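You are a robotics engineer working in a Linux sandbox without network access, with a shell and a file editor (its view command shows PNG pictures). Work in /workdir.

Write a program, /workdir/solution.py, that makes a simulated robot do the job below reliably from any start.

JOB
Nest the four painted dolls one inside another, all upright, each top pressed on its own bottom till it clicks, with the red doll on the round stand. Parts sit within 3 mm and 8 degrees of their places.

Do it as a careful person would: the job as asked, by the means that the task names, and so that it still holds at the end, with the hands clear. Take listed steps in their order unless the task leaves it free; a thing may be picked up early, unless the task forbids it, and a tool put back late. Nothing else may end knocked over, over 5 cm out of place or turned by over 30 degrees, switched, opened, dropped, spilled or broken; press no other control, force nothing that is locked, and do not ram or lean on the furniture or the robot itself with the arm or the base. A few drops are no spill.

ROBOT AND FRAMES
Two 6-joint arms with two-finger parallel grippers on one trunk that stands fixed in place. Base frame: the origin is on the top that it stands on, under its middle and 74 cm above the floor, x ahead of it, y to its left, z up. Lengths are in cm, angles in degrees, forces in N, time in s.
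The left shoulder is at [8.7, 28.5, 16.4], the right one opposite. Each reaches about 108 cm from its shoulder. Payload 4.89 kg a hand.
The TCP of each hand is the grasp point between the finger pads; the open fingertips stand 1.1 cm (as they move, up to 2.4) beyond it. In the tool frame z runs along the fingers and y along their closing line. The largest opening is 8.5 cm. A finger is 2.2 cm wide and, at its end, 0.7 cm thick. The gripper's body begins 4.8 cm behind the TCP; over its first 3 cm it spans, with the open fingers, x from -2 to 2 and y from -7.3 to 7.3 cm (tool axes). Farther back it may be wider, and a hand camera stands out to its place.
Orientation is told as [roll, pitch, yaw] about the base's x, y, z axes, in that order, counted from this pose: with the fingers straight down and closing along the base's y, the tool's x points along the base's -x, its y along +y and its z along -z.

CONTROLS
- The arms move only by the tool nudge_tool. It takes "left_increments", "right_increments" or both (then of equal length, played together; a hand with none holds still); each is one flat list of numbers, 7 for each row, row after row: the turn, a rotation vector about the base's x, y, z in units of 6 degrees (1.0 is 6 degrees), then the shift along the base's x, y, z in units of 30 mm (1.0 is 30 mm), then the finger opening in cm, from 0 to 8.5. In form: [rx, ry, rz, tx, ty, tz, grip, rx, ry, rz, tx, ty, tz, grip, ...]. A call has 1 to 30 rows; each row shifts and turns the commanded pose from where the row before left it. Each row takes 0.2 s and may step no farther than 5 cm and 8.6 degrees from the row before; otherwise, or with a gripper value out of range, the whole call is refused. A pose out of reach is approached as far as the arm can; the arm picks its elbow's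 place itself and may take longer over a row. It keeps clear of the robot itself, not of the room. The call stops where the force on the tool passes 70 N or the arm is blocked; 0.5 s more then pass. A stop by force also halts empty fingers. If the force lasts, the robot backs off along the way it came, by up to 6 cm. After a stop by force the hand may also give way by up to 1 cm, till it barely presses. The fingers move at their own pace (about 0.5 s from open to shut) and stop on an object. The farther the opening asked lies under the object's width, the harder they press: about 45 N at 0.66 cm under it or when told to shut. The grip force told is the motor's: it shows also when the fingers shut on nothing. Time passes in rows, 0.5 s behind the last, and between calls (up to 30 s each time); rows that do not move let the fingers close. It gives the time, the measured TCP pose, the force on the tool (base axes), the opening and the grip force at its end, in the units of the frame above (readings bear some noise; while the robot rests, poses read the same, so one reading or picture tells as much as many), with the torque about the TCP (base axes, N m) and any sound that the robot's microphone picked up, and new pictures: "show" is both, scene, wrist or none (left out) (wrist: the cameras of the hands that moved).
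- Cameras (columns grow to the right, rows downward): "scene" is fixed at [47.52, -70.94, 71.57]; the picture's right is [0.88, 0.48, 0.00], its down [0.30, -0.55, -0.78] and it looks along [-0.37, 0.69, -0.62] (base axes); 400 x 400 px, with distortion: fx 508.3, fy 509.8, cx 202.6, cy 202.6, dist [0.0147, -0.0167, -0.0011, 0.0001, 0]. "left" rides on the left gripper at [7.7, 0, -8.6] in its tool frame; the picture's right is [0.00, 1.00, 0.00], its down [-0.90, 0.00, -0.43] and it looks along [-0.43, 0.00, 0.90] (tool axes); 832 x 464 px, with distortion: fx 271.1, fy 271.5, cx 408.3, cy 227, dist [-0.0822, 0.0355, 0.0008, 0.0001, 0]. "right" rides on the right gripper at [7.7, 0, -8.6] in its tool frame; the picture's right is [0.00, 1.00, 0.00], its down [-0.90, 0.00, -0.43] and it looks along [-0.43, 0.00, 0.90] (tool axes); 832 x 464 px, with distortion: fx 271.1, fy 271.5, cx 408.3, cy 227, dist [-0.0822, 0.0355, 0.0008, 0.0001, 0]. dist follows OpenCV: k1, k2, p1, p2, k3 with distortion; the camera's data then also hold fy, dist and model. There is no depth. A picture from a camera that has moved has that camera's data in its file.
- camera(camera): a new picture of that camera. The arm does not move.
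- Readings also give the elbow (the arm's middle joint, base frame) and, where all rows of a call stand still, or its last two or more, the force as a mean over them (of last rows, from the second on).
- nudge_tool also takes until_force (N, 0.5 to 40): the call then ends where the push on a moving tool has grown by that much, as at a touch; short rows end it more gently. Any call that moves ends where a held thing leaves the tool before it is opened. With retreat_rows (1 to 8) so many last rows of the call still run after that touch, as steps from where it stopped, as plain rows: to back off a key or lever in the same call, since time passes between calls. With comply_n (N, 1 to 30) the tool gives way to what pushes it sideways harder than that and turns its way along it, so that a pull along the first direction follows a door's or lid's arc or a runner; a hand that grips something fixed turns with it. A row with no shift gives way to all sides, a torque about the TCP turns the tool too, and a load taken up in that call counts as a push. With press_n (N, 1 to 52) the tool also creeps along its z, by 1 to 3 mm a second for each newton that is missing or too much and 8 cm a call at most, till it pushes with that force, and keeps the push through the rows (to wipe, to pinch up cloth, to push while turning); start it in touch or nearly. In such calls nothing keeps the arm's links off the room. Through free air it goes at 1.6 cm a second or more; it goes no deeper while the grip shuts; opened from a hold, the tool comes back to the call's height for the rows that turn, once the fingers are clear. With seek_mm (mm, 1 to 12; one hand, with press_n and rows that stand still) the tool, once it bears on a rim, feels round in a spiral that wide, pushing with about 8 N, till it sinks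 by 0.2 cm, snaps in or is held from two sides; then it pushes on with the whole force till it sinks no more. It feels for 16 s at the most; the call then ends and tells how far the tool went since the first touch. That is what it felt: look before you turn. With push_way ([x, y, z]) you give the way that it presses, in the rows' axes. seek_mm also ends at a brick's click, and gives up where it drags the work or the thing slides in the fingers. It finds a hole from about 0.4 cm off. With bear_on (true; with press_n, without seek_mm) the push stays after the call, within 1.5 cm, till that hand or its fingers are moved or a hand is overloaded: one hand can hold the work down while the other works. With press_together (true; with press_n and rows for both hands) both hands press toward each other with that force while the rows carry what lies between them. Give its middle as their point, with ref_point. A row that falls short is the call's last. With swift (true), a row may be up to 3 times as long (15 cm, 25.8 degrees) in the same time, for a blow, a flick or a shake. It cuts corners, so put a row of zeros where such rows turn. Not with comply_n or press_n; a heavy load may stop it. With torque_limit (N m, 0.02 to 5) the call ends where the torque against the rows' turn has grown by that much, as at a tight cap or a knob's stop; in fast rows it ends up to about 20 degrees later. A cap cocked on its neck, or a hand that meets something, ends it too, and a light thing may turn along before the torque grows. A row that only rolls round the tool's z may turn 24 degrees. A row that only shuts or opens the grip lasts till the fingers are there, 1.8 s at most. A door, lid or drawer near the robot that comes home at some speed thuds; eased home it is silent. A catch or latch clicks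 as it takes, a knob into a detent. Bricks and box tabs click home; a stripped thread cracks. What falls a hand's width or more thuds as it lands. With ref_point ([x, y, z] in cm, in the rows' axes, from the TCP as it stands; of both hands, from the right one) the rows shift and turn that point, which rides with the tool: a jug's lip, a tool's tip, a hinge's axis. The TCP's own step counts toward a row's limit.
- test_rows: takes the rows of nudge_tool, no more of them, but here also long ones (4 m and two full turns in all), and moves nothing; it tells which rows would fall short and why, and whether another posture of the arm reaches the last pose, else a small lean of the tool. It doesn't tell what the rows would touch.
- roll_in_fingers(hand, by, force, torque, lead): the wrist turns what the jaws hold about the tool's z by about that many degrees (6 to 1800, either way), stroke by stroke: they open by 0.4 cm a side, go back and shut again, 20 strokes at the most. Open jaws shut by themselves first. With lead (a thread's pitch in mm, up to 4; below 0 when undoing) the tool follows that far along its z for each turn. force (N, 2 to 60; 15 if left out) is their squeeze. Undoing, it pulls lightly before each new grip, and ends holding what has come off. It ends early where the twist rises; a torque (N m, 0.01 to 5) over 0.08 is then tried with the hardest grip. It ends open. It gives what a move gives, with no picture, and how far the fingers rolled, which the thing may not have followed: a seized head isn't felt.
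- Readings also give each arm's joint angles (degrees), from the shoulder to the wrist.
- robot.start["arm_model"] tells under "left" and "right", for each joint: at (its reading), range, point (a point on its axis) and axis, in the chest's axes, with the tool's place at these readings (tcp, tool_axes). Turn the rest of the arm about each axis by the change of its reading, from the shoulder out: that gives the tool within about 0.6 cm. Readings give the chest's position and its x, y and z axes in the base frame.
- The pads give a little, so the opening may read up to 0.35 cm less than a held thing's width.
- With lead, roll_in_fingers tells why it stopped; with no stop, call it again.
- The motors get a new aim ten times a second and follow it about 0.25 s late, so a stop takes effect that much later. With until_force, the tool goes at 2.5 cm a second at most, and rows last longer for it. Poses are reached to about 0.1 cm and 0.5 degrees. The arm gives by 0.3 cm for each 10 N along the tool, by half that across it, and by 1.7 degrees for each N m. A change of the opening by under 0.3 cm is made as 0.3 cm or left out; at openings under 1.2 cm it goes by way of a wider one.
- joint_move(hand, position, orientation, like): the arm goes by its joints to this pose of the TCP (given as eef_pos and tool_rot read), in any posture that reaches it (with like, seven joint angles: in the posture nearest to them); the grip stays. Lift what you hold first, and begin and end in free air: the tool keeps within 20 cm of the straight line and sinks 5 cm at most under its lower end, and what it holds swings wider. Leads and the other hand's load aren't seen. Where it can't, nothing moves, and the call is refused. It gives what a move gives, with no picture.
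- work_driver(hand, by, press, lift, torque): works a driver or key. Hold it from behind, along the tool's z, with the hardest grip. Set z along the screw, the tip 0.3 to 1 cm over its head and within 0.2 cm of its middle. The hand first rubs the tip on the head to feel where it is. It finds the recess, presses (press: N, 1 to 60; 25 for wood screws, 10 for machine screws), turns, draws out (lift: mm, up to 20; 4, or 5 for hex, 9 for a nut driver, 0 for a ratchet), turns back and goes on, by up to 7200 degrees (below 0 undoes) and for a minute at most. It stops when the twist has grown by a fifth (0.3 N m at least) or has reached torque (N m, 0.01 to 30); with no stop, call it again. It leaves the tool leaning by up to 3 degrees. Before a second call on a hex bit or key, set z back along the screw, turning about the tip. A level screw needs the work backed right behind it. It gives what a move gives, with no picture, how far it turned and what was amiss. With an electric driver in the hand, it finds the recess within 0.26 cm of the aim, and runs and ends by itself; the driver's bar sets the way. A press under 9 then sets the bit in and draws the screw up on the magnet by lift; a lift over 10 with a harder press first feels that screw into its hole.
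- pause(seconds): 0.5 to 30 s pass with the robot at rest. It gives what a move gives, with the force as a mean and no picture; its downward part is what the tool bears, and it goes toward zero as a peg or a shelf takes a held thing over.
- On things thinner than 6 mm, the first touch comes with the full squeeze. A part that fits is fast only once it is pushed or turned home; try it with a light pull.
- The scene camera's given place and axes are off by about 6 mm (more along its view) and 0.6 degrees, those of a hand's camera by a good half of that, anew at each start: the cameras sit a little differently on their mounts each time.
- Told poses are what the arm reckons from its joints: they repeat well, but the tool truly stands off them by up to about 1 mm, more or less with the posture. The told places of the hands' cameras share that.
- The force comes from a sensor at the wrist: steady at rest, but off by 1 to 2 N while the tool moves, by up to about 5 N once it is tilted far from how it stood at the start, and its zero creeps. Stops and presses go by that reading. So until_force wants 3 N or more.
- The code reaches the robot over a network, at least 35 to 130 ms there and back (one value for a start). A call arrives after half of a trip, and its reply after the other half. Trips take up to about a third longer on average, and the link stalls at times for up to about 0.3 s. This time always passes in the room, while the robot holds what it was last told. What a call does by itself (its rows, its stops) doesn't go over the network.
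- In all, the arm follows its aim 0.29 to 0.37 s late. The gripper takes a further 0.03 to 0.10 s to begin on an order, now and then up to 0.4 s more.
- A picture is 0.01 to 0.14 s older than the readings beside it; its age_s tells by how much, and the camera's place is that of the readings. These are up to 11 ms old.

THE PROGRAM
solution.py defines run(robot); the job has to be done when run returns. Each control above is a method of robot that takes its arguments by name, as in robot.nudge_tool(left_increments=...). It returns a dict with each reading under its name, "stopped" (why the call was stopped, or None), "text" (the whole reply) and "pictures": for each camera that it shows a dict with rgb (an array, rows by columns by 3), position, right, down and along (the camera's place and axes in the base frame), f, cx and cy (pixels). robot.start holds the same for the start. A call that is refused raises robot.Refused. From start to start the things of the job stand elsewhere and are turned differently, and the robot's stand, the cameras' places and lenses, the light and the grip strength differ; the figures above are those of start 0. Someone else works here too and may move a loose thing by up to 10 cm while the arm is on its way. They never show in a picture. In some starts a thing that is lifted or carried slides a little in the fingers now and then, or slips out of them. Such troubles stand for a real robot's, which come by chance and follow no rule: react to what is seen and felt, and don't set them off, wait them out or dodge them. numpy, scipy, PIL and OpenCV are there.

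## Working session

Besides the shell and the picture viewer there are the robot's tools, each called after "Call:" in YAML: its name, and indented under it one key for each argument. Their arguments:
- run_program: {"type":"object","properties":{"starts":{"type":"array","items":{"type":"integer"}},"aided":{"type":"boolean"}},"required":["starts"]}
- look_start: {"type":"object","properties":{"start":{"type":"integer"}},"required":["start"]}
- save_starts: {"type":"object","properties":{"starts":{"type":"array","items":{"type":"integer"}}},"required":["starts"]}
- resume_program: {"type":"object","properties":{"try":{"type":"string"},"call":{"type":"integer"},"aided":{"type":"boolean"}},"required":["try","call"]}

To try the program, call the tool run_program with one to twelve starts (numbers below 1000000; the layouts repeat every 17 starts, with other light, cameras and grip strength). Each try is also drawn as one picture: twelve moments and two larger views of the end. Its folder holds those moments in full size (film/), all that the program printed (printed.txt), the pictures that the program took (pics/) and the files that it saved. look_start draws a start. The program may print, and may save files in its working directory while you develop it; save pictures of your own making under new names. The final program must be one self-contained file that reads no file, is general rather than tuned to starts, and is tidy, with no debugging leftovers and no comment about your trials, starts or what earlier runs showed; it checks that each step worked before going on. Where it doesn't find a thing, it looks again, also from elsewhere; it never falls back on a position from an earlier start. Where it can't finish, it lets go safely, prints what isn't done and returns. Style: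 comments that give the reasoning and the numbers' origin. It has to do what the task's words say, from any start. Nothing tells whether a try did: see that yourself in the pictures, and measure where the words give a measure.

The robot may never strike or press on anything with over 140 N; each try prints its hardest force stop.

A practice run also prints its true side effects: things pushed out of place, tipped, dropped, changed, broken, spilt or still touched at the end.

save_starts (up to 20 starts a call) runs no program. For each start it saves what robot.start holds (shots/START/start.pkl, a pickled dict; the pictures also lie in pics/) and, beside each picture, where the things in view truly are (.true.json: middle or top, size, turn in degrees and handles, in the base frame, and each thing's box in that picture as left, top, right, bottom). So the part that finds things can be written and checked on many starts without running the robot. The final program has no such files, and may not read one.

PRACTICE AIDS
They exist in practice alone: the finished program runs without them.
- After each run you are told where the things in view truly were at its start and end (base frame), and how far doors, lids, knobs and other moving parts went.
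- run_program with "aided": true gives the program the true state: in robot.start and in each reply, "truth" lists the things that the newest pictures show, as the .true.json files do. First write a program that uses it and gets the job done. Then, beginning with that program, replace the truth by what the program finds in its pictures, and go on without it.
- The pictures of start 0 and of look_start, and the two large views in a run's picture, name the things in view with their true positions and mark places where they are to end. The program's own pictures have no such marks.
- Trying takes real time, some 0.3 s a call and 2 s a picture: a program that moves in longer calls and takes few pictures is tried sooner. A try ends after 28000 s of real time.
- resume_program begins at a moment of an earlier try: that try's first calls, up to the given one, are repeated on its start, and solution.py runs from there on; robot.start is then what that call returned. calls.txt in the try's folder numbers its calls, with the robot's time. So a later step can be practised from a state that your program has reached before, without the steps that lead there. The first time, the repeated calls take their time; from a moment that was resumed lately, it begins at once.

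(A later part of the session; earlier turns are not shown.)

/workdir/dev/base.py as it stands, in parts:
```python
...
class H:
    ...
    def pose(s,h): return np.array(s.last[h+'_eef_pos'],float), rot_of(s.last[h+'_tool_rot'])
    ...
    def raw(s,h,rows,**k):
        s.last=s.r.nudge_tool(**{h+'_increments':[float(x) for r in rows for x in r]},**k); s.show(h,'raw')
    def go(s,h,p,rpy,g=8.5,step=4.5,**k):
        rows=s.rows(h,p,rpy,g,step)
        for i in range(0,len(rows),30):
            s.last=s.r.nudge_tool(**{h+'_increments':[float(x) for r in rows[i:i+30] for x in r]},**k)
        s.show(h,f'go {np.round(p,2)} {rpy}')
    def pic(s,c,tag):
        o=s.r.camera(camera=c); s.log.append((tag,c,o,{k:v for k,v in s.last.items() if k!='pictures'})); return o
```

Call:
run_program:
  starts: [1]
  aided: true

```text
start 1: the program ran to its end; ended at 245 s after 186 calls; force stops 0; side effects: none; picture: runs/004_start1/film.png
truly, at the start (base frame, cm): red doll bottom middle [40.8, 0.6, 2.7], turned 121.0 degrees; blue doll bottom middle [22.7, 13.3, 2.2], turned 142.0 degrees; green doll bottom middle [38.0, -26.5, 1.6], turned 85.0 degrees; little yellow doll middle [45.0, -11.6, 2.0], turned -88.0 degrees; green doll top middle [28.9, 28.5, 1.9], turned 100.0 degrees; blue doll top middle [24.1, -18.9, 2.7], turned 10.0 degrees; red doll top middle [34.2, 20.9, 3.4], turned -33.0 degrees
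truly, at the end (base frame, cm): red doll bottom middle [40.8, 0.6, 2.7], turned 121.0 degrees; blue doll bottom middle [22.7, 13.3, 2.2], turned 142.0 degrees; green doll bottom middle [38.0, -26.5, 1.6], turned 85.0 degrees; little yellow doll middle [45.0, -11.6, 2.0], turned -88.0 degrees; green doll top middle [28.9, 28.5, 1.9], turned 100.0 degrees; blue doll top middle [17.4, -16.7, 2.7], turned 10.0 degrees; red doll top middle [34.2, 20.9, 3.4], turned -33.0 degrees
] o 8.51 0.0 None 202.1 
go [34.2 20.9  8.8] [0, 0, 0] -> [34.25, 20.87, 8.83] [0.1, -0.2, 0.3] F [0.0, 0.0, 0.1] T [0.01, 0.02, 0.01] o 8.51 0.1 None 206.3 
go [27.2 20.9  9. ] [0, 0, 0] -> [27.2, 20.87, 9.01] [0.1, -0.1, -0.1] F [0.2, 0.2, 0.2] T [0.0, 0.03, 0.0] o 8.51 0.0 None 208.8 
go [34.2 20.9  9.8] [0, -30, 0] -> [34.16, 20.91, 9.84] [-0.3, -29.8, 0.2] F [1.6, 0.7, 0.6] T [-0.11, 0.25, -0.03] o 8.51 0.1 None 211.6 
go [35.2 20.9  9.8] [0, -45, 0] -> [34.62, 20.87, 9.83] [-0.4, -36.6, 0.3] F [1.2, 0.6, 0.1] T [-0.08, 0.17, -0.03] o 8.51 0.0 None 213.8 {'left hand out of reach, approached as far as the arm can': "row 2 (row 2: the arm would meet the robot's body; short by 0.3 cm and 3.0 degrees)"}
go [34.2 20.9 18. ] [0, 0, 0] -> [34.18, 20.94, 17.99] [0.1, -0.2, -0.1] F [0.2, -0.2, 0.1] T [0.01, 0.04, 0.01] o 8.51 0.0 None 216.7 
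go [28.9 28.5 18. ] [0, 0, 0] -> [28.9, 28.49, 18.0] [0.0, 0.1, -0.1] F [0.6, -0.3, 0.1] T [0.05, 0.09, -0.01] o 8.51 0.1 None 218.0 
go [28.9 28.5 10. ] [0, 0, 0] -> [28.89, 28.5, 10.02] [0.2, 0.4, -0.1] F [0.4, 0.0, 0.7] T [0.0, 0.06, 0.02] o 8.51 0.0 None 219.1 
go [28.9 28.5  5.8] [0, 0, -90] -> [28.97, 28.55, 5.72] [-0.2, -0.3, -89.9] F [0.0, 0.3, 0.1] T [-0.03, 0.01, 0.01] o 8.51 0.0 None 224.8 
go [28.9 28.5  5.8] [0, 0, 90] -> [28.97, 28.54, 5.74] [-0.1, 0.0, 90.1] F [0.0, 0.3, 0.5] T [-0.04, 0.02, 0.03] o 8.51 0.1 None 231.4 
go [28.9 28.5  5.8] [0, 0, 0] -> [28.81, 28.51, 5.72] [0.1, -0.1, 0.0] F [0.5, 0.2, 0.5] T [-0.01, 0.09, 0.0] o 8.51 0.0 None 235.9 
go [21.9 28.5  9. ] [0, 0, 0] -> [24.0, 28.47, 8.0] [0.1, -0.2, 0.0] F [0.3, 0.6, 0.5] T [-0.07, 0.05, 0.01] o 8.51 0.0 None 238.1 {'left hand out of reach, approached as far as the arm can': "row 2 (row 2: the arm would meet the robot's body; short by 2.4 cm and 0.0 degrees)"}
go [28.9 28.5  9. ] [0, -30, 0] -> [24.05, 28.46, 8.0] [0.1, -0.1, 0.0] F [0.1, 0.5, 0.5] T [-0.07, 0.01, 0.01] o 8.51 0.1 None 240.1 {'left hand out of reach, approached as far as the arm can': "row 1 (row 1: the arm would meet the robot's body; short by 1.2 cm and 7.0 degrees)"}
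go [29.9 28.5  9. ] [0, -45, 0] -> [24.05, 28.47, 8.0] [0.1, -0.1, 0.0] F [0.2, 0.5, 0.6] T [-0.06, 0.04, 0.01] o 8.51 0.1 None 242.2 {'left hand out of reach, approached as far as the arm can': "row 1 (row 1: the arm would meet the robot's body; short by 1.0 cm and 7.0 degrees)"}
go [28.9 28.5 18. ] [0, 0, 0] -> [28.87, 28.58, 18.03] [0.0, 0.3, -0.1] F [0.4, 0.1, 0.0] T [0.0, 0.06, 0.01] o 8.51 0.0 None 244.7
```

```bash
cd /workdir/runs/004_start1; grep -n "out of reach" printed.txt | head -12 | sed 's/F \[.*None//' | cut -c1-230; python3 -c "
import pickle,cv2,numpy as np
L=pickle.load(open('log.pkl','rb'))
ims=[]
for i,(tag,c,o,l) in enumerate(L):
    if i%7 in (4,6):
        t=[t for t in o['truth'] if t['name']==tag]
        b=t[0].get('box',[400,200,400,200]) if t else [408,250,408,250]; cx=(b[0]+b[2])//2; cy=(b[1]+b[3])//2
        im=cv2.getRectSubPix(o['pictures'][c]['rgb'][:,:,::-1].copy(),(180,180),(cx,cy))
        ims.append(cv2.resize(im,None,fx=2,fy=2,interpolation=cv2.INTER_CUBIC))
cv2.imwrite('/tmp/a.png',np.vstack([np.hstack(ims[i*4:i*4+4]) for i in range(4)]))
"
```

```text
18:go [ 18.4 -16.7   9. ] [0, -45, 0] -> [17.9, -16.68, 8.95] [0.3, -37.6, -0.3]  59.2 {'right hand out of reach, approached as far as the arm can': "row 2 (row 2: the arm would meet the robot's body; short by 0.5 cm and 7.0 degre
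27:go [ 39.  -26.5   9. ] [0, -45, 0] -> [38.04, -26.46, 8.98] [0.1, -30.6, 0.1]  89.6 {'right hand out of reach, approached as far as the arm can': "row 1 (row 1: the arm would meet the robot's body; short by 0.5 cm and 7.0 degre
64:go [35.2 20.9  9.8] [0, -45, 0] -> [34.62, 20.87, 9.83] [-0.4, -36.6, 0.3]  213.8 {'left hand out of reach, approached as far as the arm can': "row 2 (row 2: the arm would meet the robot's body; short by 0.3 cm and 3.0 degrees)
71:go [21.9 28.5  9. ] [0, 0, 0] -> [24.0, 28.47, 8.0] [0.1, -0.2, 0.0]  238.1 {'left hand out of reach, approached as far as the arm can': "row 2 (row 2: the arm would meet the robot's body; short by 2.4 cm and 0.0 degrees)"}
72:go [28.9 28.5  9. ] [0, -30, 0] -> [24.05, 28.46, 8.0] [0.1, -0.1, 0.0]  240.1 {'left hand out of reach, approached as far as the arm can': "row 1 (row 1: the arm would meet the robot's body; short by 1.2 cm and 7.0 degrees)"}
73:go [29.9 28.5  9. ] [0, -45, 0] -> [24.05, 28.47, 8.0] [0.1, -0.1, 0.0]  242.2 {'left hand out of reach, approached as far as the arm can': "row 1 (row 1: the arm would meet the robot's body; short by 1.0 cm and 7.0 degrees)"}
```

View /tmp/a.png

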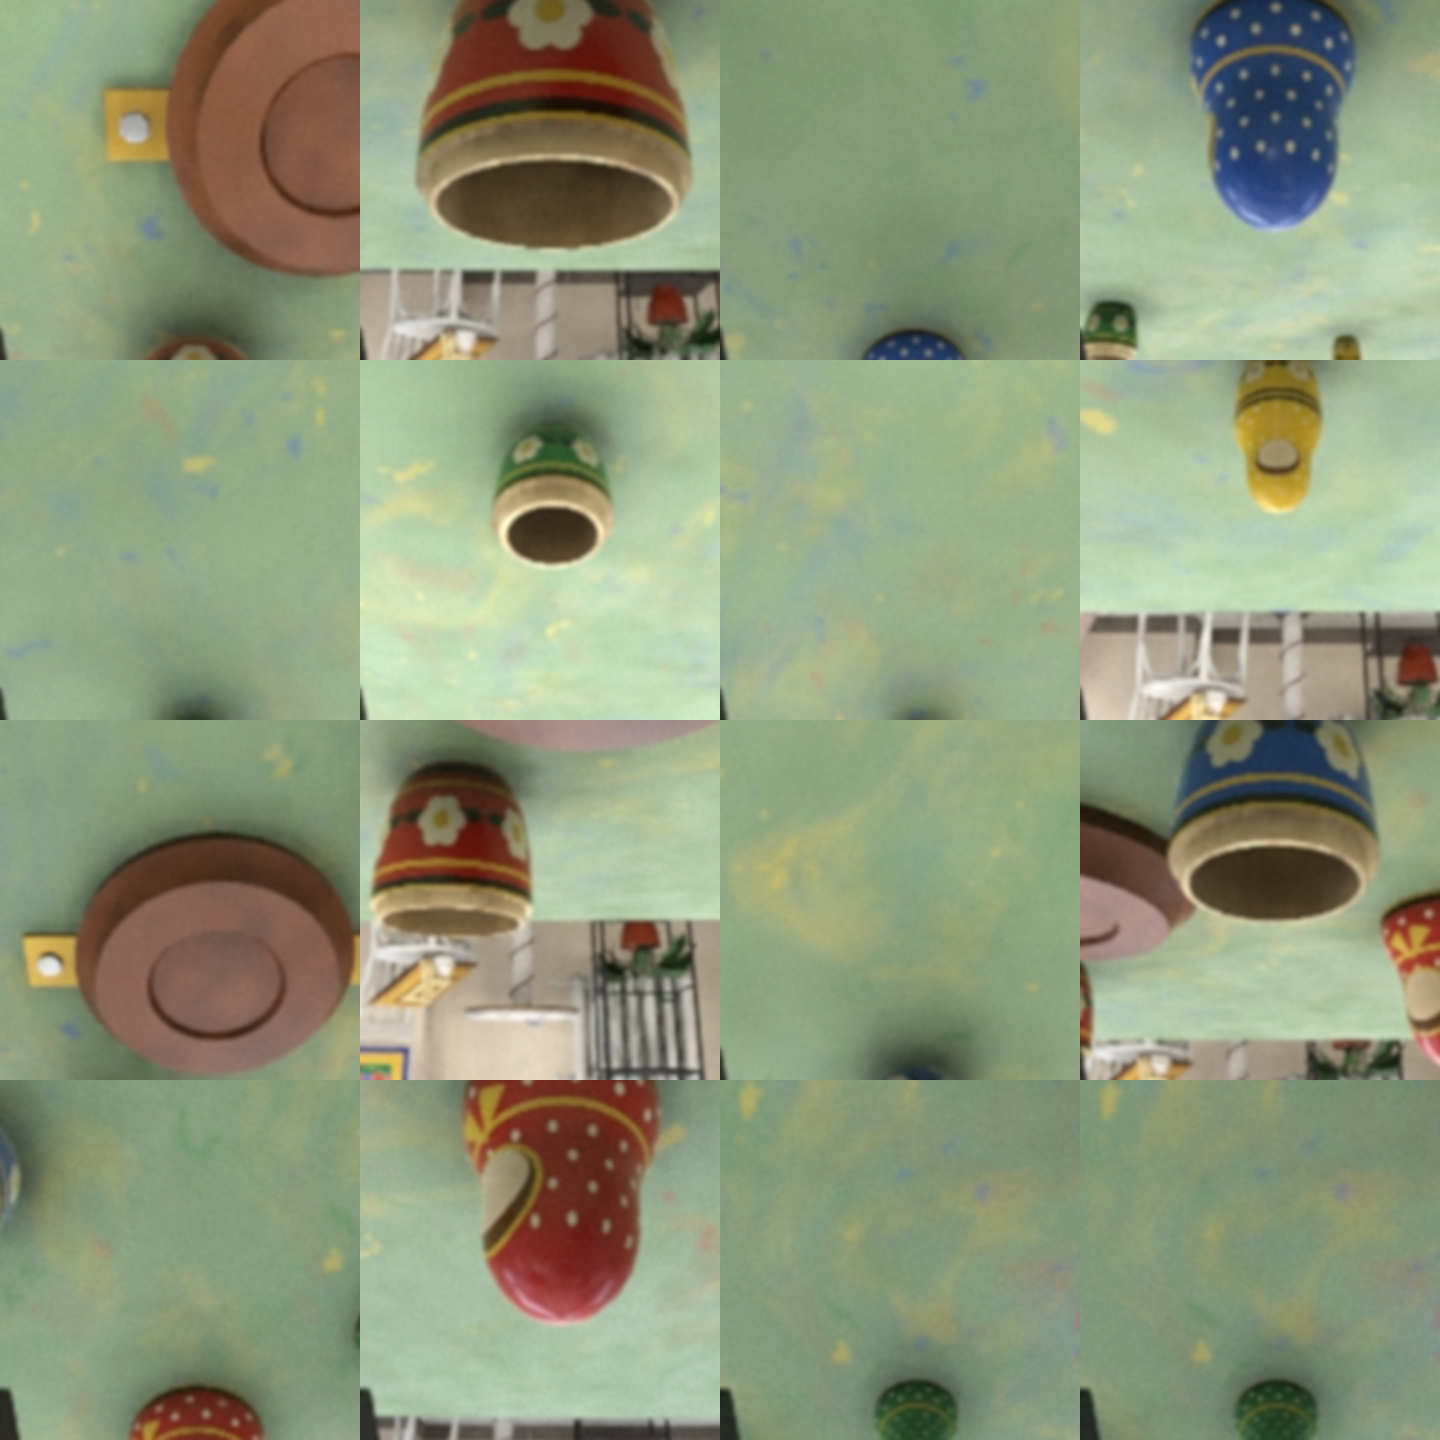

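```bash
cd /workdir/dev && cat > geo.py <<'EOF'
import numpy as np, cv2
from scipy.spatial.transform import Rotation as Rot
from scipy.optimize import least_squares
class View:
    def __init__(s,pic,mount=np.zeros(6)):
        s.pic=pic; s.img=pic['rgb'].astype(np.float32)
        s.R0=np.array([pic['right'],pic['down'],pic['along']],float); s.p0=np.array(pic['position'],float)
        s.set(mount)
    def set(s,m):
        s.R=Rot.from_rotvec(m[3:]).as_matrix()@s.R0; s.p=s.p0+m[:3]@s.R0
    def project(s,X):
        c=(X-s.p)@s.R.T; x=c[...,0]/c[...,2]; y=c[...,1]/c[...,2]
        k1,k2,p1,p2,k3=s.pic['dist']; r2=x*x+y*y; k=1+r2*(k1+r2*(k2+r2*k3))
        return np.stack([s.pic['f']*(x*k+2*p1*x*y+p2*(r2+2*x*x))+s.pic['cx'], s.pic['fy']*(y*k+p1*(r2+2*y*y)+2*p2*x*y)+s.pic['cy']],-1)
    def sample(s,uv):
        return cv2.remap(s.img,uv[...,0].astype(np.float32),uv[...,1].astype(np.float32),cv2.INTER_LINEAR,borderMode=cv2.BORDER_REPLICATE)
def outline(prof,cam,step):
    """returns (s index float, phi) samples; cam in object frame"""
    rho=np.hypot(cam[0],cam[1]); a0=np.arctan2(cam[1],cam[0])
    d=np.diff(prof,axis=0); L=np.linalg.norm(d,axis=1); n=np.stack([d[:,1],-d[:,0]],1)/L[:,None]
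    c=(n[:,0]*prof[:-1,0]+n[:,1]*(prof[:-1,1]-cam[2]))/(np.maximum(n[:,0],1e-6)*rho)
    ph=np.arccos(np.clip(c,-1,1)); out=[]
    for i in range(len(d)):
        if i>0 and ph[i]>ph[i-1]:
            k=int(round((ph[i]-ph[i-1])*prof[i,0]/step))
            out+=[(i,ph[i-1]+(ph[i]-ph[i-1])*(j+.5)/k,1) for j in range(k)]
        if abs(c[i])<1:
            k=max(1,int(round(L[i]/step))); out+=[(i+(j+.5)/k,ph[i],0) for j in range(k)]
    o=np.array(out); o=np.vstack([o,o*[1,-1,1]]); o[:,1]+=a0
    X=pts(prof,o)
    ray=X-cam
    zs=np.linspace(prof[:,1].min()+.01,prof[:,1].max()-.01,60); rs=np.interp(zs,prof[1:-1,1],prof[1:-1,0])
    t=(zs[None]-cam[2])/ray[:,2:3]
    rad=np.hypot(cam[0]+t*ray[:,:1],cam[1]+t*ray[:,1:2])
    keep=(rad-rs).min(1)>-0.03
    i=np.minimum(o[:,0].astype(int),len(d)-1); cs,sn=np.cos(o[:,1]),np.sin(o[:,1])
    nn=np.where(o[:,2:3]==1,n[i]+n[i-1],n[i]); N=np.stack([nn[:,0]*cs,nn[:,0]*sn,nn[:,1]],1)
    m=np.cross(np.stack([-sn,cs,0*cs],1),ray); m*=np.sign((m*N).sum(1))[:,None]; m/=np.linalg.norm(m,axis=1)[:,None]
    return o[keep],m[keep]
def pts(prof,o):
    k=np.arange(len(prof)); r=np.interp(o[:,0],k,prof[:,0]); z=np.interp(o[:,0],k,prof[:,1])
    return np.stack([r*np.cos(o[:,1]),r*np.sin(o[:,1]),z],1)
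def ring(r,z,cam,step,near=None):
    k=int(2*np.pi*r/step); a=np.arange(k)*2*np.pi/k
    if near is not None: a=a[np.cos(a-np.arctan2(cam[1],cam[0]))*near>0.35]
    X=np.stack([r*np.cos(a),r*np.sin(a),z+0*a],1); m=np.cross(np.stack([-np.sin(a),np.cos(a),0*a],1),X-cam)
    m*=np.sign((m[:,:2]*X[:,:2]).sum(1))[:,None]; m/=np.linalg.norm(m,axis=1)[:,None]
    return a,m
def find_edges(v,X,M,reach,outer=True):
    uv=v.project(X); n=v.project(X+.02*M)-uv; n/=np.linalg.norm(n,axis=1)[:,None]
    t=np.arange(-reach-1.5,reach+1.51,.25); tg=np.stack([-n[:,1],n[:,0]],1)
    P=uv[:,None]+t[None,:,None]*n[:,None]
    C=sum(v.sample(P+k*tg[:,None]) for k in(-1,0,1))/3
    g=np.linalg.norm(C[:,6:]-C[:,:-6],axis=2); tt=t[3:-3]
    pk=(g[:,1:-1]>=g[:,:-2])&(g[:,1:-1]>g[:,2:])&(g[:,1:-1]>(0.5 if outer else .99)*g[:,1:-1].max(1)[:,None])&(g[:,1:-1]>12)
    j=pk.shape[1]-1-np.argmax(pk[:,::-1],1)+1; ok=pk.any(1); r=np.arange(len(X))
    j=np.clip(j,2,g.shape[1]-3)
    a,b,c=g[r,j-2],g[r,j],g[r,j+2]; off=tt[j]+np.clip(.5*(a-c)/np.minimum(a-2*b+c,-1e-6),-1,1)*.5
    h,w=v.img.shape[:2]; ok&=(uv[:,0]>5)&(uv[:,0]<w-5)&(uv[:,1]>5)&(uv[:,1]<h-5)
    e=uv+off[:,None]*n
    ok&=(v.sample((e+3*n)[:,None])[:,0].max(1)>60)
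    return e,n,ok
EOF
cat > fitprof.py <<'EOF'
import pickle,sys
from geo import *
np.set_printoptions(precision=3,suppress=True,linewidth=170)
L=pickle.load(open('../runs/004_start1/log.pkl','rb'))
L9=pickle.load(open('../runs/002_start9/log.pkl','rb'))
obs=[]; pos={}
for tag,c,o,l in L:
    T={t['name']:t for t in o['truth']}; T['stand']={'centre':[32.3,3.9,0],'box':1}
    v=View(o['pictures'][c])
    for n,t in T.items():
        if 'doll' not in n and n!='stand': continue
        if n!=tag: continue
        key=(n,1,tuple(t['centre'][:2])); pos[key]=np.array(t['centre'][:2],float); obs.append((v,c+'1',key))
for tag,c,o in L9:
    T={t['name']:t for t in o['truth']}; T['stand']={'centre':[30.,-0.0,0]}
    if tag in T and tag!='stand':
        key=(tag,9,tuple(T[tag]['centre'][:2])); pos[key]=np.array(key[2],float); obs.append((View(o['pictures'][c]),c+'9',key))
D={'red':(2.9,5.47,6.8),'blue':(2.28,4.37,5.33),'green':(1.66,3.27,3.8)}
TZ=np.array([0,.12,.25,.37,.48,.6,.72,.82,.9,.96,1.]); TR=np.array([1,.99,.93,.8,.7,.69,.69,.62,.48,.3,.05])
BZ=np.array([0,.12,.3,.5,.7,.85]); BR=np.array([.68,.78,.88,.95,.99,1])
YZ=np.array([0,.1,.2,.3,.4,.5,.6,.7,.8,.88,.95,1]); YR=np.array([.7,.85,.95,1,1,.98,.85,.7,.69,.6,.4,.05])
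P={}
for c,(r,hb,ht) in D.items():
    P[c+' doll top']=np.r_[TR*r,ht]; P[c+' doll bottom']=np.r_[BR*r,hb-.6,r-.25,hb,r-.4]
P['little yellow doll']=np.r_[YR*1.05,4.0]
P['stand']=np.array([5.,.8,4.,1.8,2.1])
def prof(n,p):
    if n.endswith('top'): a=np.c_[p[:-1],TZ*p[-1]]
    elif n.endswith('bottom'): a=np.r_[np.c_[p[:6],BZ/BZ[-1]*p[6]],[[p[7],p[8]]]]
    elif n=='stand': a=np.array([[p[0],0],[p[0],p[1]],[p[2],p[3]]])
    else: a=np.c_[p[:-1],YZ*p[-1]]
    return np.r_[[[0,0]],a,[[0,a[-1,1]]]]
def rings(n,p):
    if n.endswith('bottom'): return [(p[9],p[8],None)]
    if n=='stand': return [(p[4],p[3],-1),(p[2],p[3],1)]
    return []
P0={k:v.copy() for k,v in P.items()}
mounts={k:np.zeros(6) for k in {o[1] for o in obs}}
def pack(): return np.concatenate([*mounts.values(),*pos.values(),*P.values()])
def unpack(x):
    i=0
    for d in (mounts,pos,P):
        for k in d: d[k]=x[i:i+len(d[k])]; i+=len(d[k])
for it,reach in enumerate([10,9,8,6,5,4,3,3,2.5,2.5]):
    data=[]
    for v,m,key in obs:
        v.set(mounts[m]); n=key[0]; O=np.r_[pos[key],0]; pr=prof(n,P[n]); cam=v.p-O
        o,M=outline(pr,cam,.12); e,nn,ok=find_edges(v,pts(pr,o)+O,M,reach)
        data.append((v,m,key,'o',o[ok],e[ok],nn[ok]))
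        if it>2:
          for j,(r,z,near) in enumerate(rings(n,P[n])):
            a,M=ring(r,z,cam,.15,near); X=np.c_[r*np.cos(a),r*np.sin(a),z+0*a]+O
            e,nn,ok=find_edges(v,X,M,reach,False); data.append((v,m,key,j,a[ok],e[ok],nn[ok]))
    def one(d):
        v,m,key,j,o,e,nn=d; v.set(mounts[m]); n=key[0]; O=np.r_[pos[key],0]
        if j=='o': X=pts(prof(n,P[n]),o)+O
        else: r,z,_=rings(n,P[n])[j]; X=np.c_[r*np.cos(o),r*np.sin(o),z+0*o]+O
        return ((v.project(X)-e)*nn).sum(1)
    def res(x):
        unpack(x)
        return np.concatenate([one(d) for d in data]+[np.r_[m[:3]/.3,m[3:]/.006] for m in mounts.values()]+[(pos[k]-k[2])/(.08 if k[0]!='stand' else 1) for k in pos]+[(P[k]-P0[k])/(.02 if it<2 else .3) for k in P])
    x=pack()
    for _ in range(3):
        r=res(x); J=np.array([(res(x+1e-4*e)-r)/1e-4 for e in np.eye(len(x))]).T
        w=1/(1+(r/(reach/5))**2); w[-len(x):]=1
        x=x-np.linalg.solve(J.T@(J*w[:,None]),J.T@(r*w))
    r=res(x); print(it,len(r),np.median(abs(r)),flush=True)
for k,m in mounts.items(): print(k,m[:3],np.degrees(m[3:]))
for k in pos: print(k,pos[k])
for k in P: print(k,P[k]); 
for k in P: print(k,'rel',P[k]/P[k][0 if 'top' in k else 4 if k=='stand' else 5])
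pickle.dump((mounts,pos,P),open('fit.pkl','wb'))
ims=[]
for d in data:
    if d[3]=='o':
        v=d[0]; r=one(d); c=d[5].mean(0); S=3
        im=cv2.resize(cv2.getRectSubPix(v.img[:,:,::-1].astype(np.uint8).copy(),(150,150),tuple(c)),None,fx=S,fy=S,interpolation=cv2.INTER_CUBIC)
        for dd in data:
            if dd[0] is v:
                for q in dd[5]+one(dd)[:,None]*dd[6]:
                    q=(q-c+75)*S-.5; cv2.circle(im,(int(round(q[0])),int(round(q[1]))),1,(255,0,255),-1)
        ims.append(im)
sel=[3,6,10,13,17,20,24,27,31,32,41,48]
cv2.imwrite('/tmp/a.png',np.vstack([np.hstack([ims[j] for j in sel[i*4:i*4+4]]) for i in range(3)]))
EOF
time python3 fitprof.py
```

```text
0 10769 0.7384808529484798
1 10685 0.6570632809822285
2 10450 0.5768737677059861
3 12496 0.43984197538285913
4 12317 0.39463441595565896
5 12247 0.37658833745971043
6 11909 0.3441427637975636
7 11920 0.33635646839045485
8 11825 0.3168198236020468
9 11822 0.3114919631718289
right9 [-0.007 -0.048  0.734] [ 0.316 -0.064 -0.057]
left1 [-0.164  0.188 -0.572] [ 0.236 -0.354  0.158]
right1 [0.007 0.007 0.115] [ 0.042 -0.048 -0.102]
('red doll bottom', 1, (40.8, 0.6)) [40.783  0.556]
('blue doll top', 1, (17.4, -16.7)) [ 17.439 -16.698]
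('green doll bottom', 1, (38.0, -26.5)) [ 37.975 -26.547]
('little yellow doll', 1, (45.0, -11.6)) [ 44.977 -11.571]
('stand', 1, (32.3, 3.9)) [32.225  3.733]
('blue doll bottom', 1, (22.7, 13.3)) [22.693 13.264]
('red doll top', 1, (34.2, 20.9)) [34.201 20.896]
('green doll top', 1, (28.9, 28.5)) [28.951 28.481]
('red doll bottom', 9, (39.7, -10.0)) [ 39.728 -10.023]
('blue doll top', 9, (21.7, -7.3)) [21.754 -7.337]
('blue doll bottom', 9, (19.0, 5.3)) [18.992  5.301]
('red doll top', 9, (19.2, 17.1)) [19.233 17.117]
('little yellow doll', 9, (38.0, 7.2)) [38.043  7.206]
('green doll top', 9, (44.7, 8.5)) [44.693  8.527]
red doll top [2.828 2.804 2.617 2.174 2.085 1.995 1.937 1.751 1.467 1.116 0.145 6.548]
red doll bottom [1.89  2.349 2.645 2.825 2.844 2.529 4.632 2.417 5.429 2.414]
blue doll top [2.206 2.195 1.996 1.632 1.539 1.566 1.511 1.343 1.066 0.746 0.114 5.182]
blue doll bottom [1.473 1.832 2.076 2.173 2.216 1.679 3.565 1.8   4.347 1.796]
green doll top [1.612 1.571 1.386 1.227 1.096 1.135 1.075 0.99  0.801 0.498 0.083 3.667]
green doll bottom [1.096 1.232 1.513 1.555 1.662 1.338 2.938 1.169 3.255 1.173]
little yellow doll [0.694 0.903 1.002 0.973 1.009 1.003 0.887 0.71  0.695 0.617 0.426 0.067 4.046]
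stand [5.142 0.847 4.632 0.938 2.267]
red doll top rel [1.    0.991 0.925 0.769 0.737 0.705 0.685 0.619 0.519 0.394 0.051 2.315]
red doll bottom rel [0.747 0.929 1.046 1.117 1.125 1.    1.832 0.956 2.147 0.955]
blue doll top rel [1.    0.995 0.905 0.74  0.698 0.71  0.685 0.609 0.483 0.338 0.052 2.349]
blue doll bottom rel [0.877 1.091 1.236 1.294 1.32  1.    2.123 1.072 2.589 1.07 ]
green doll top rel [1.    0.975 0.86  0.761 0.68  0.704 0.667 0.614 0.497 0.309 0.051 2.275]
green doll bottom rel [0.819 0.921 1.131 1.162 1.242 1.    2.196 0.874 2.433 0.877]
little yellow doll rel [0.692 0.9   0.999 0.971 1.007 1.    0.885 0.708 0.694 0.616 0.425 0.067 4.035]
stand rel [2.269 0.374 2.044 0.414 1.   ]
real	0m29.570s
user	0m32.287s
sys	0m0.588s
```

View /tmp/a.png

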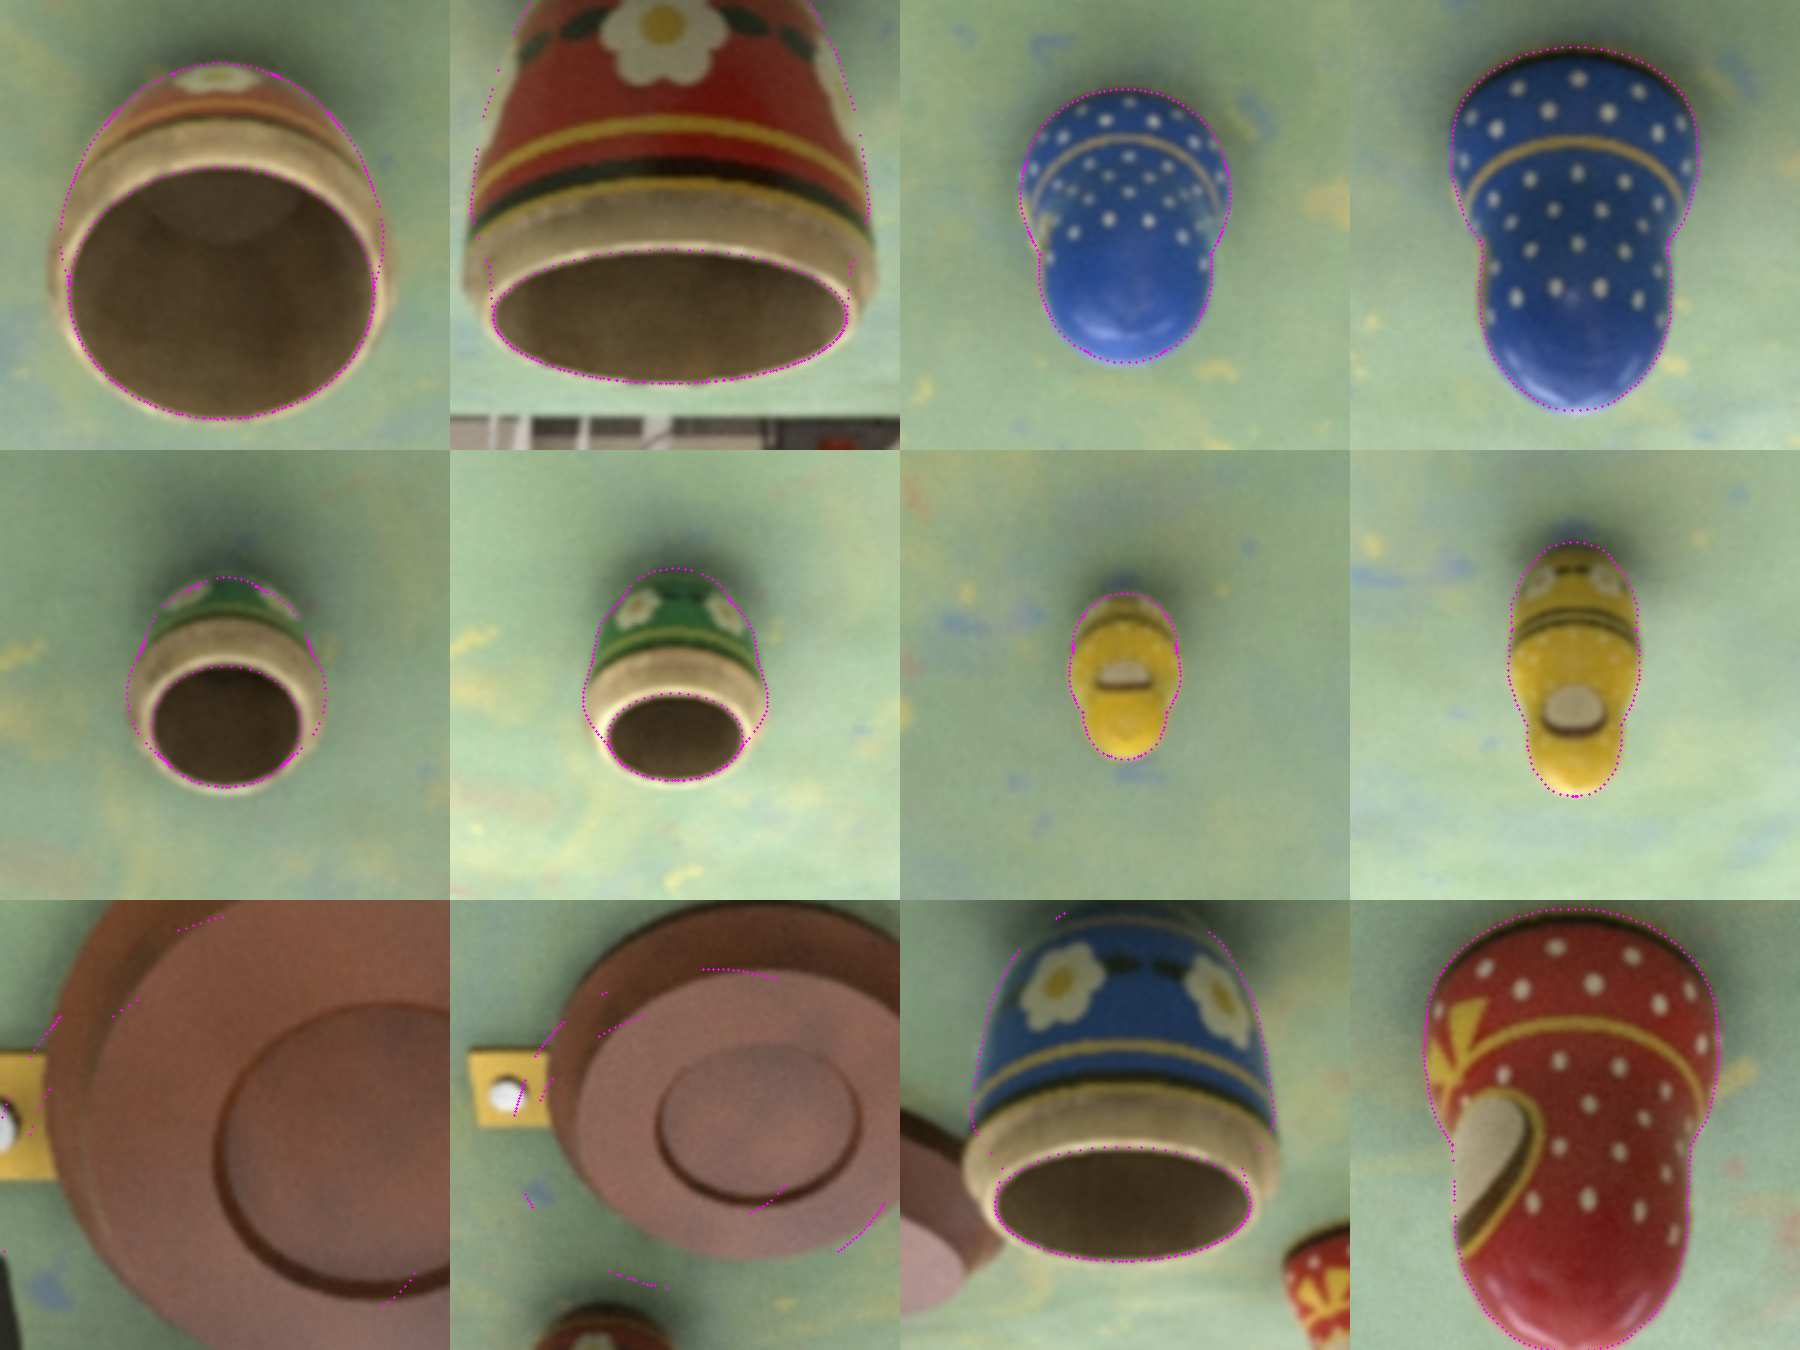

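```bash
cd /workdir/dev && python3 - <<'EOF'
s=open('geo.py').read()
s=s.replace("    g=np.linalg.norm(C[:,6:]-C[:,:-6],axis=2); tt=t[3:-3]","""    u=np.median(v.img[:300:4,::4].reshape(-1,3),0); u/=np.linalg.norm(u)
    if outer: C=C-0.7*(C@u)[...,None]*u
    g=np.linalg.norm(C[:,6:]-C[:,:-6],axis=2); tt=t[3:-3]""").replace("(0.5 if outer else .99)","(0.35 if outer else .99)").replace("g[:,1:-1]>12","g[:,1:-1]>7")
open('geo.py','w').write(s)
s=open('fitprof.py').read()
s=s.replace("np.array([5.,.8,4.,1.8,2.1])","np.array([4.5,1.2,3.8,2.0,1.95])").replace("[32.3,3.9,0]","[32.3,4.3,0]")
s=s.replace("[10,9,8,6,5,4,3,3,2.5,2.5]","[10,9,8,6,5,4,3,3,2.5,2.5,2.5,2.5]")
s=s.replace("np.r_[BR*r,hb-.6,r-.25,hb,r-.4]","np.r_[BR*r,hb-.4,r-.3,hb,r-.48]")
s=s.replace("sel=[3,6,10,13,17,20,24,27,31,32,41,48]","sel=[3,6,17,20,31,32,33,41]").replace("for i in range(3)]))","for i in range(2)]))").replace("S=3","S=2").replace("(150,150)","(190,190)").replace("c+75","c+95").replace(",1,(255,0,255)",",0,(255,0,255)")
open('fitprof.py','w').write(s)
EOF
python3 - <<'EOF'
import sys; sys.path.insert(0,'/workdir/dev')
import pickle; from geo import *
L=pickle.load(open('/workdir/runs/004_start1/log.pkl','rb'))
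V=[View(o['pictures'][c]) for tag,c,o,l in L if tag=='stand']
D=[]
for v in V[:5]:
    im=cv2.GaussianBlur(v.img,(0,0),1); m=((im[...,0]>1.12*im[...,1])&(im[...,0]<2.2*im[...,1])).astype(np.uint8)
    m=cv2.morphologyEx(m,cv2.MORPH_OPEN,np.ones((15,15),np.uint8))
    n,lab,st,ce=cv2.connectedComponentsWithStats(m); k=1+np.argmax(st[1:,4]); print(st[k],v.p)
    D.append((v,st[k]))
def res(x):
    a=np.linspace(0,6.28,90); o=[]
    X=np.vstack([np.c_[x[0]+r*np.cos(a),x[1]+r*np.sin(a),z+0*a] for r,z in[(x[2],0),(x[2],x[3])]])
    for v,s in D:
        u=v.project(X); o+=[u[:,0].min()-s[0],u[:,1].min()-s[1],u[:,0].max()-s[0]-s[2],u[:,1].max()-s[1]-s[3]]
    return o
r=least_squares(res,[32,4,4.5,1.5],loss='cauchy'); print(r.x,np.round(r.fun))
EOF
```

```text
[  341   110   171   149 18819] [24.57  3.58 18.65]
[  265    76   214   250 34293] [32.39 11.44 12.76]
[  343   140   198   217 26749] [32.33 -4.02 12.74]
[  288   113   288   204 36755] [24.58  3.78 12.62]
[  350   218   152   119 13348] [17.56  3.63 17.56]
[30.34041543  3.34626341  5.23823853  1.21992238] [-15.  -1. -31.   1.   3.  90.  -8.  18.   0.  10.  11. -21.   0.   0.
 -65.   0. -15.  -2. -27.  -0.]
```

```bash
cd /workdir/dev && python3 - <<'EOF'
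import pickle; from geo import *
L=pickle.load(open('/workdir/runs/004_start1/log.pkl','rb'))
V=[View(o['pictures'][c]) for tag,c,o,l in L if tag=='stand']
cv2.imwrite('/tmp/a.png',np.hstack([V[i].img[60:400,260:580,::-1] for i in (0,1,2,4)]).astype(np.uint8))
EOF
```

```text
(no output)
```

View /tmp/a.png

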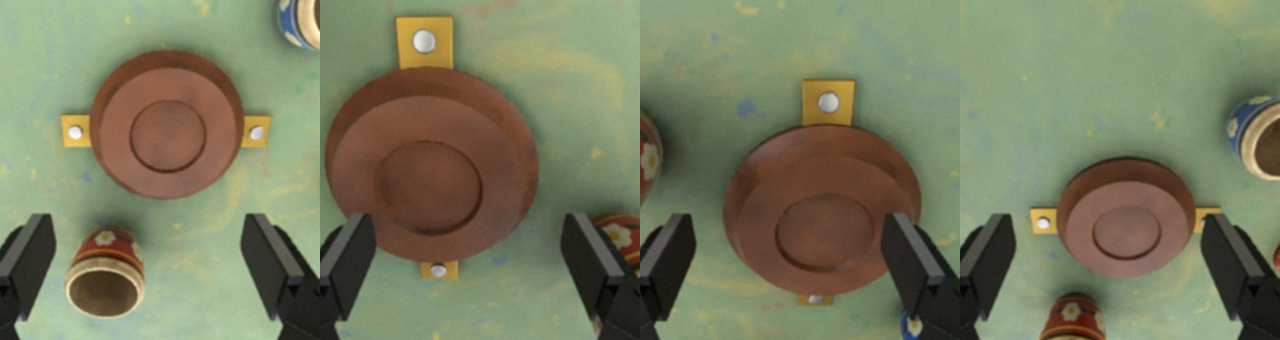

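```bash
cd /workdir/dev && python3 - <<'EOF'
import pickle; from geo import *
L=pickle.load(open('/workdir/runs/004_start1/log.pkl','rb'))
V=[View(o['pictures'][c]) for tag,c,o,l in L if tag=='stand']
r=least_squares(lambda x: np.concatenate([V[i].project(x)-p for i,p in [(0,(428,196)),(1,(370,247)),(2,(446,233+60)),(4,(427,292))]]),[31,4,1]); print(r.x,r.fun)
d=(r.x-V[0].p)@V[0].R[2]; print(38.5*d/271,66*d/271,76.5*(d+1.3)/271)
s=open('fitprof.py').read()
s=s.replace("np.array([4.5,1.2,3.8,2.0,1.95])",f"np.array([{76.5*(d+1.3)/271},.5,{66*d/271},{r.x[2]},{38.5*d/271}])").replace("[32.3,4.3,0]",f"[{r.x[0]},{r.x[1]},0]")
open('fitprof.py','w').write(s)
EOF
python3 fitprof.py | grep -v rel
```

```text
[30.45577275  5.03400507  1.58495856] [ 0.88239363  0.83222251 -1.58901884  0.74093575 -1.61785723 -0.53119769
  0.31507192 -0.85001244]
2.5499036711327787 4.37126343622762 5.433665879914622
0 11987 0.4054115956813068
1 11883 0.32983086595743544
2 11808 0.30558961361749637
3 14440 0.27811176256776776
4 14485 0.2753077340341269
5 14383 0.2691318925868786
6 14277 0.2630006463990412
7 14257 0.25975057707632115
8 14220 0.2571714620036932
9 14228 0.2549707715469177
10 14212 0.2542770626727548
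11 14197 0.2557050069388677
right9 [-0.011 -0.083  0.694] [ 0.461 -0.084 -0.06 ]
right1 [-0.032  0.008  0.104] [ 0.031 -0.21  -0.161]
left1 [-0.151  0.188 -0.512] [ 0.27  -0.295  0.2  ]
('red doll bottom', 1, (40.8, 0.6)) [40.789  0.557]
('blue doll top', 1, (17.4, -16.7)) [ 17.427 -16.703]
('green doll bottom', 1, (38.0, -26.5)) [ 37.982 -26.544]
('little yellow doll', 1, (45.0, -11.6)) [ 44.975 -11.564]
('stand', 1, (30.455772748544906, 5.034005074338904)) [30.494  4.991]
('blue doll bottom', 1, (22.7, 13.3)) [22.697 13.263]
('red doll top', 1, (34.2, 20.9)) [34.2   20.891]
('green doll top', 1, (28.9, 28.5)) [28.949 28.477]
('red doll bottom', 9, (39.7, -10.0)) [ 39.731 -10.026]
('blue doll top', 9, (21.7, -7.3)) [21.762 -7.343]
('blue doll bottom', 9, (19.0, 5.3)) [18.989  5.3  ]
('red doll top', 9, (19.2, 17.1)) [19.237 17.116]
('little yellow doll', 9, (38.0, 7.2)) [38.039  7.207]
('green doll top', 9, (44.7, 8.5)) [44.694  8.527]
red doll top [2.814 2.801 2.606 2.209 2.052 2.032 1.927 1.722 1.4   1.004 0.145 6.686]
red doll bottom [1.892 2.375 2.671 2.836 2.871 2.884 4.94  2.601 5.429 2.42 ]
blue doll top [2.148 2.222 2.062 1.688 1.549 1.586 1.51  1.333 1.072 0.73  0.114 5.244]
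blue doll bottom [1.651 1.74  2.103 2.182 2.211 2.273 3.845 1.987 4.349 1.799]
green doll top [1.601 1.566 1.476 1.276 1.162 1.146 1.087 0.979 0.788 0.498 0.083 3.695]
green doll bottom [0.976 1.137 1.508 1.555 1.627 1.644 2.824 1.161 3.251 1.174]
little yellow doll [0.651 0.887 0.973 0.961 0.993 1.    0.909 0.726 0.702 0.655 0.52  0.053 3.904]
stand [5.357 0.727 4.383 1.919 2.512]
```

View /tmp/a.png

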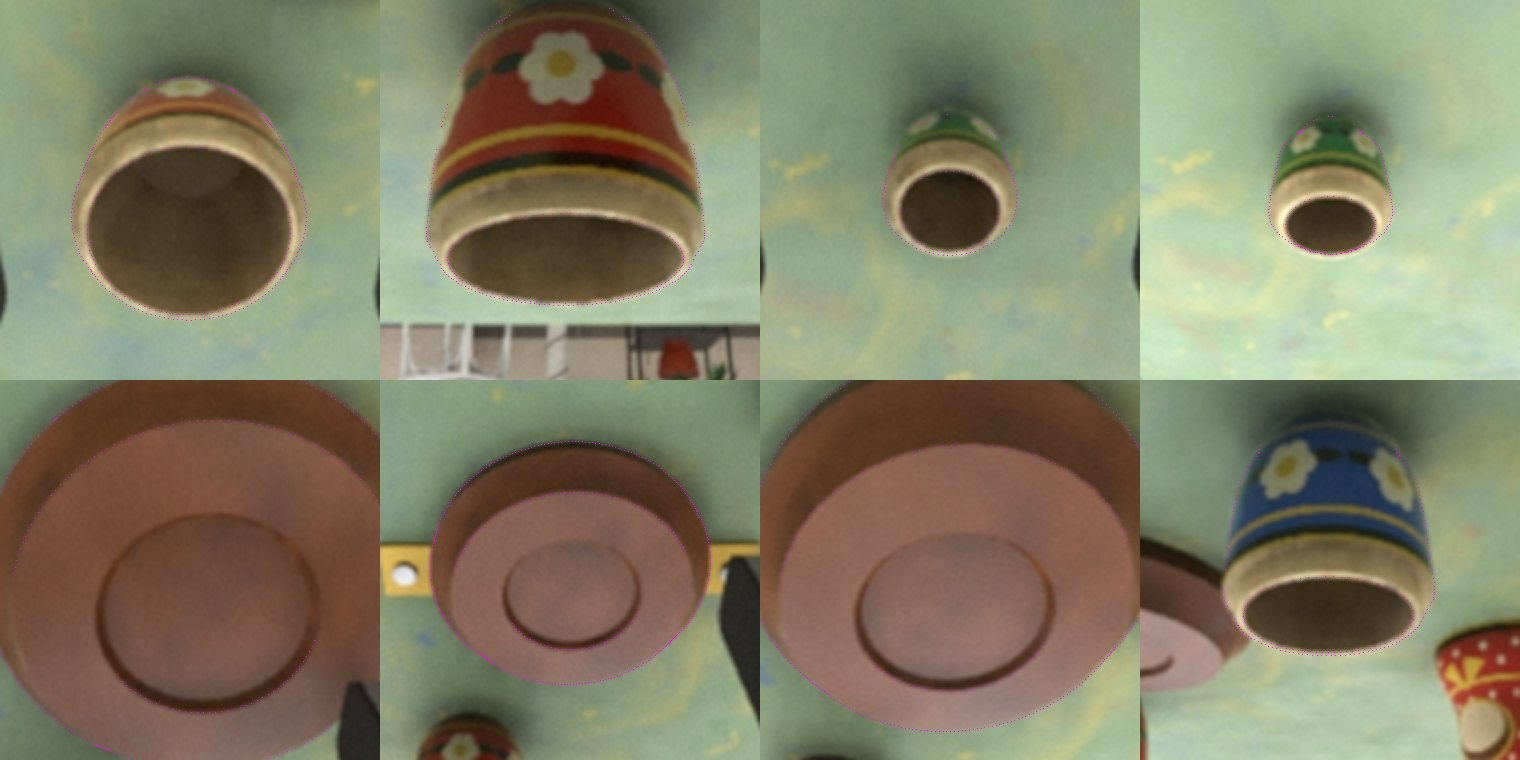

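```bash
cd /workdir && cat dev/base.py > solution.py; cat >> solution.py <<'EOF'
def ext(w): return 2.4-(5.7-np.sqrt(5.7**2-(w/2-.63)**2))
def run(robot):
    h=H(robot); A='right'
    T={t['name']:t for t in robot.start['truth']}
    def upd(tag,names=()):
        for t in h.pic(A,tag)['truth']: T[t['name']]=t
        for n in names: print('   T',n,T[n]['centre'],T[n]['foot_top_z'],T[n]['tilt'],T[n]['yaw'])
    def fine(p,yaw,g):
        for i in range(4):
            h.go(A,p,[0,0,yaw],g)
            if np.linalg.norm(h.pose(A)[0][:2]-p[:2])<.05: break
    def pick(n,tipz,w,yaw=0):
        c=T[n]['centre']; h.go(A,[c[0],c[1],17],[0,0,yaw],w+2.5); h.go(A,[c[0],c[1],12],[0,0,yaw],w+2.5); h.last=robot.pause(seconds=2); upd(n)
        c=T[n]['centre']; z=tipz+ext(w)
        h.go(A,[c[0],c[1],12],[0,0,yaw],w+2.5); fine(np.array([c[0],c[1],z]),yaw,w+2.5); upd('pre '+n)
        h.raw(A,[[0]*6+[w+.3]]); h.raw(A,[[0]*6+[0]]); upd('held '+n,[n])
        h.go(A,[c[0],c[1],z+8],[0,0,yaw],0); upd('lifted '+n,[n])
        return z
    def put(n,dst,z,base,w,yaw=0,off=(0,0),press=False):
        c=np.array(T[dst]['centre'][:2])+off
        h.go(A,[c[0],c[1],z+10],[0,0,yaw],0); upd('over '+n); c=np.array(T[dst]['centre'][:2])+off
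        fine(np.array([c[0],c[1],z+base+1.5]),yaw,0); upd('near '+n,[n,dst])
        h.go(A,[c[0],c[1],z+base-.6],[0,0,yaw],0,until_force=4); upd('touch '+n,[n,dst]); print('   base',h.pose(A)[0][2]-z)
        if press:
            for k in range(14):
                h.raw(A,[[0,0,0,0,0,-.05,0]]+[[0]*7]*2)
                if 'click' in h.last['text'] or h.last[A+'_force'][2]>50: break
            print(h.last['text']); upd('pressed '+n,[n,dst])
        h.raw(A,[[0]*6+[w+1.5]]); p=h.pose(A)[0]; h.go(A,p+[0,0,7],[0,0,yaw],w+1.5); upd('done '+n,[n,dst])
    h.go(A,[45,-10,25],[0,0,0])
    z=pick('little yellow doll',2.6,1.4,20); put('little yellow doll','green doll bottom',z,.6,1.4,20)
    z=pick('green doll top',1.6,2.25,20); put('green doll top','green doll bottom',z,2.8,2.25,20,press=True)
    z=pick('green doll bottom',4.4,2.25,20); put('green doll bottom','blue doll bottom',z,.6,2.25,20)
    z=pick('blue doll top',2.2,3.15,20); put('blue doll top','blue doll bottom',z,3.85,3.15,20,off=(.15,0),press=True)
    z=pick('blue doll bottom',6.05,3.15,20); put('blue doll bottom','red doll bottom',z,.6,3.15,20)
    z=pick('red doll top',2.9,4.05,20); put('red doll top','red doll bottom',z,4.94,4.05,20,off=(0,.2),press=True)
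    pickle.dump(h.log,open('log.pkl','wb'))
EOF
```

```text
(no output)
```

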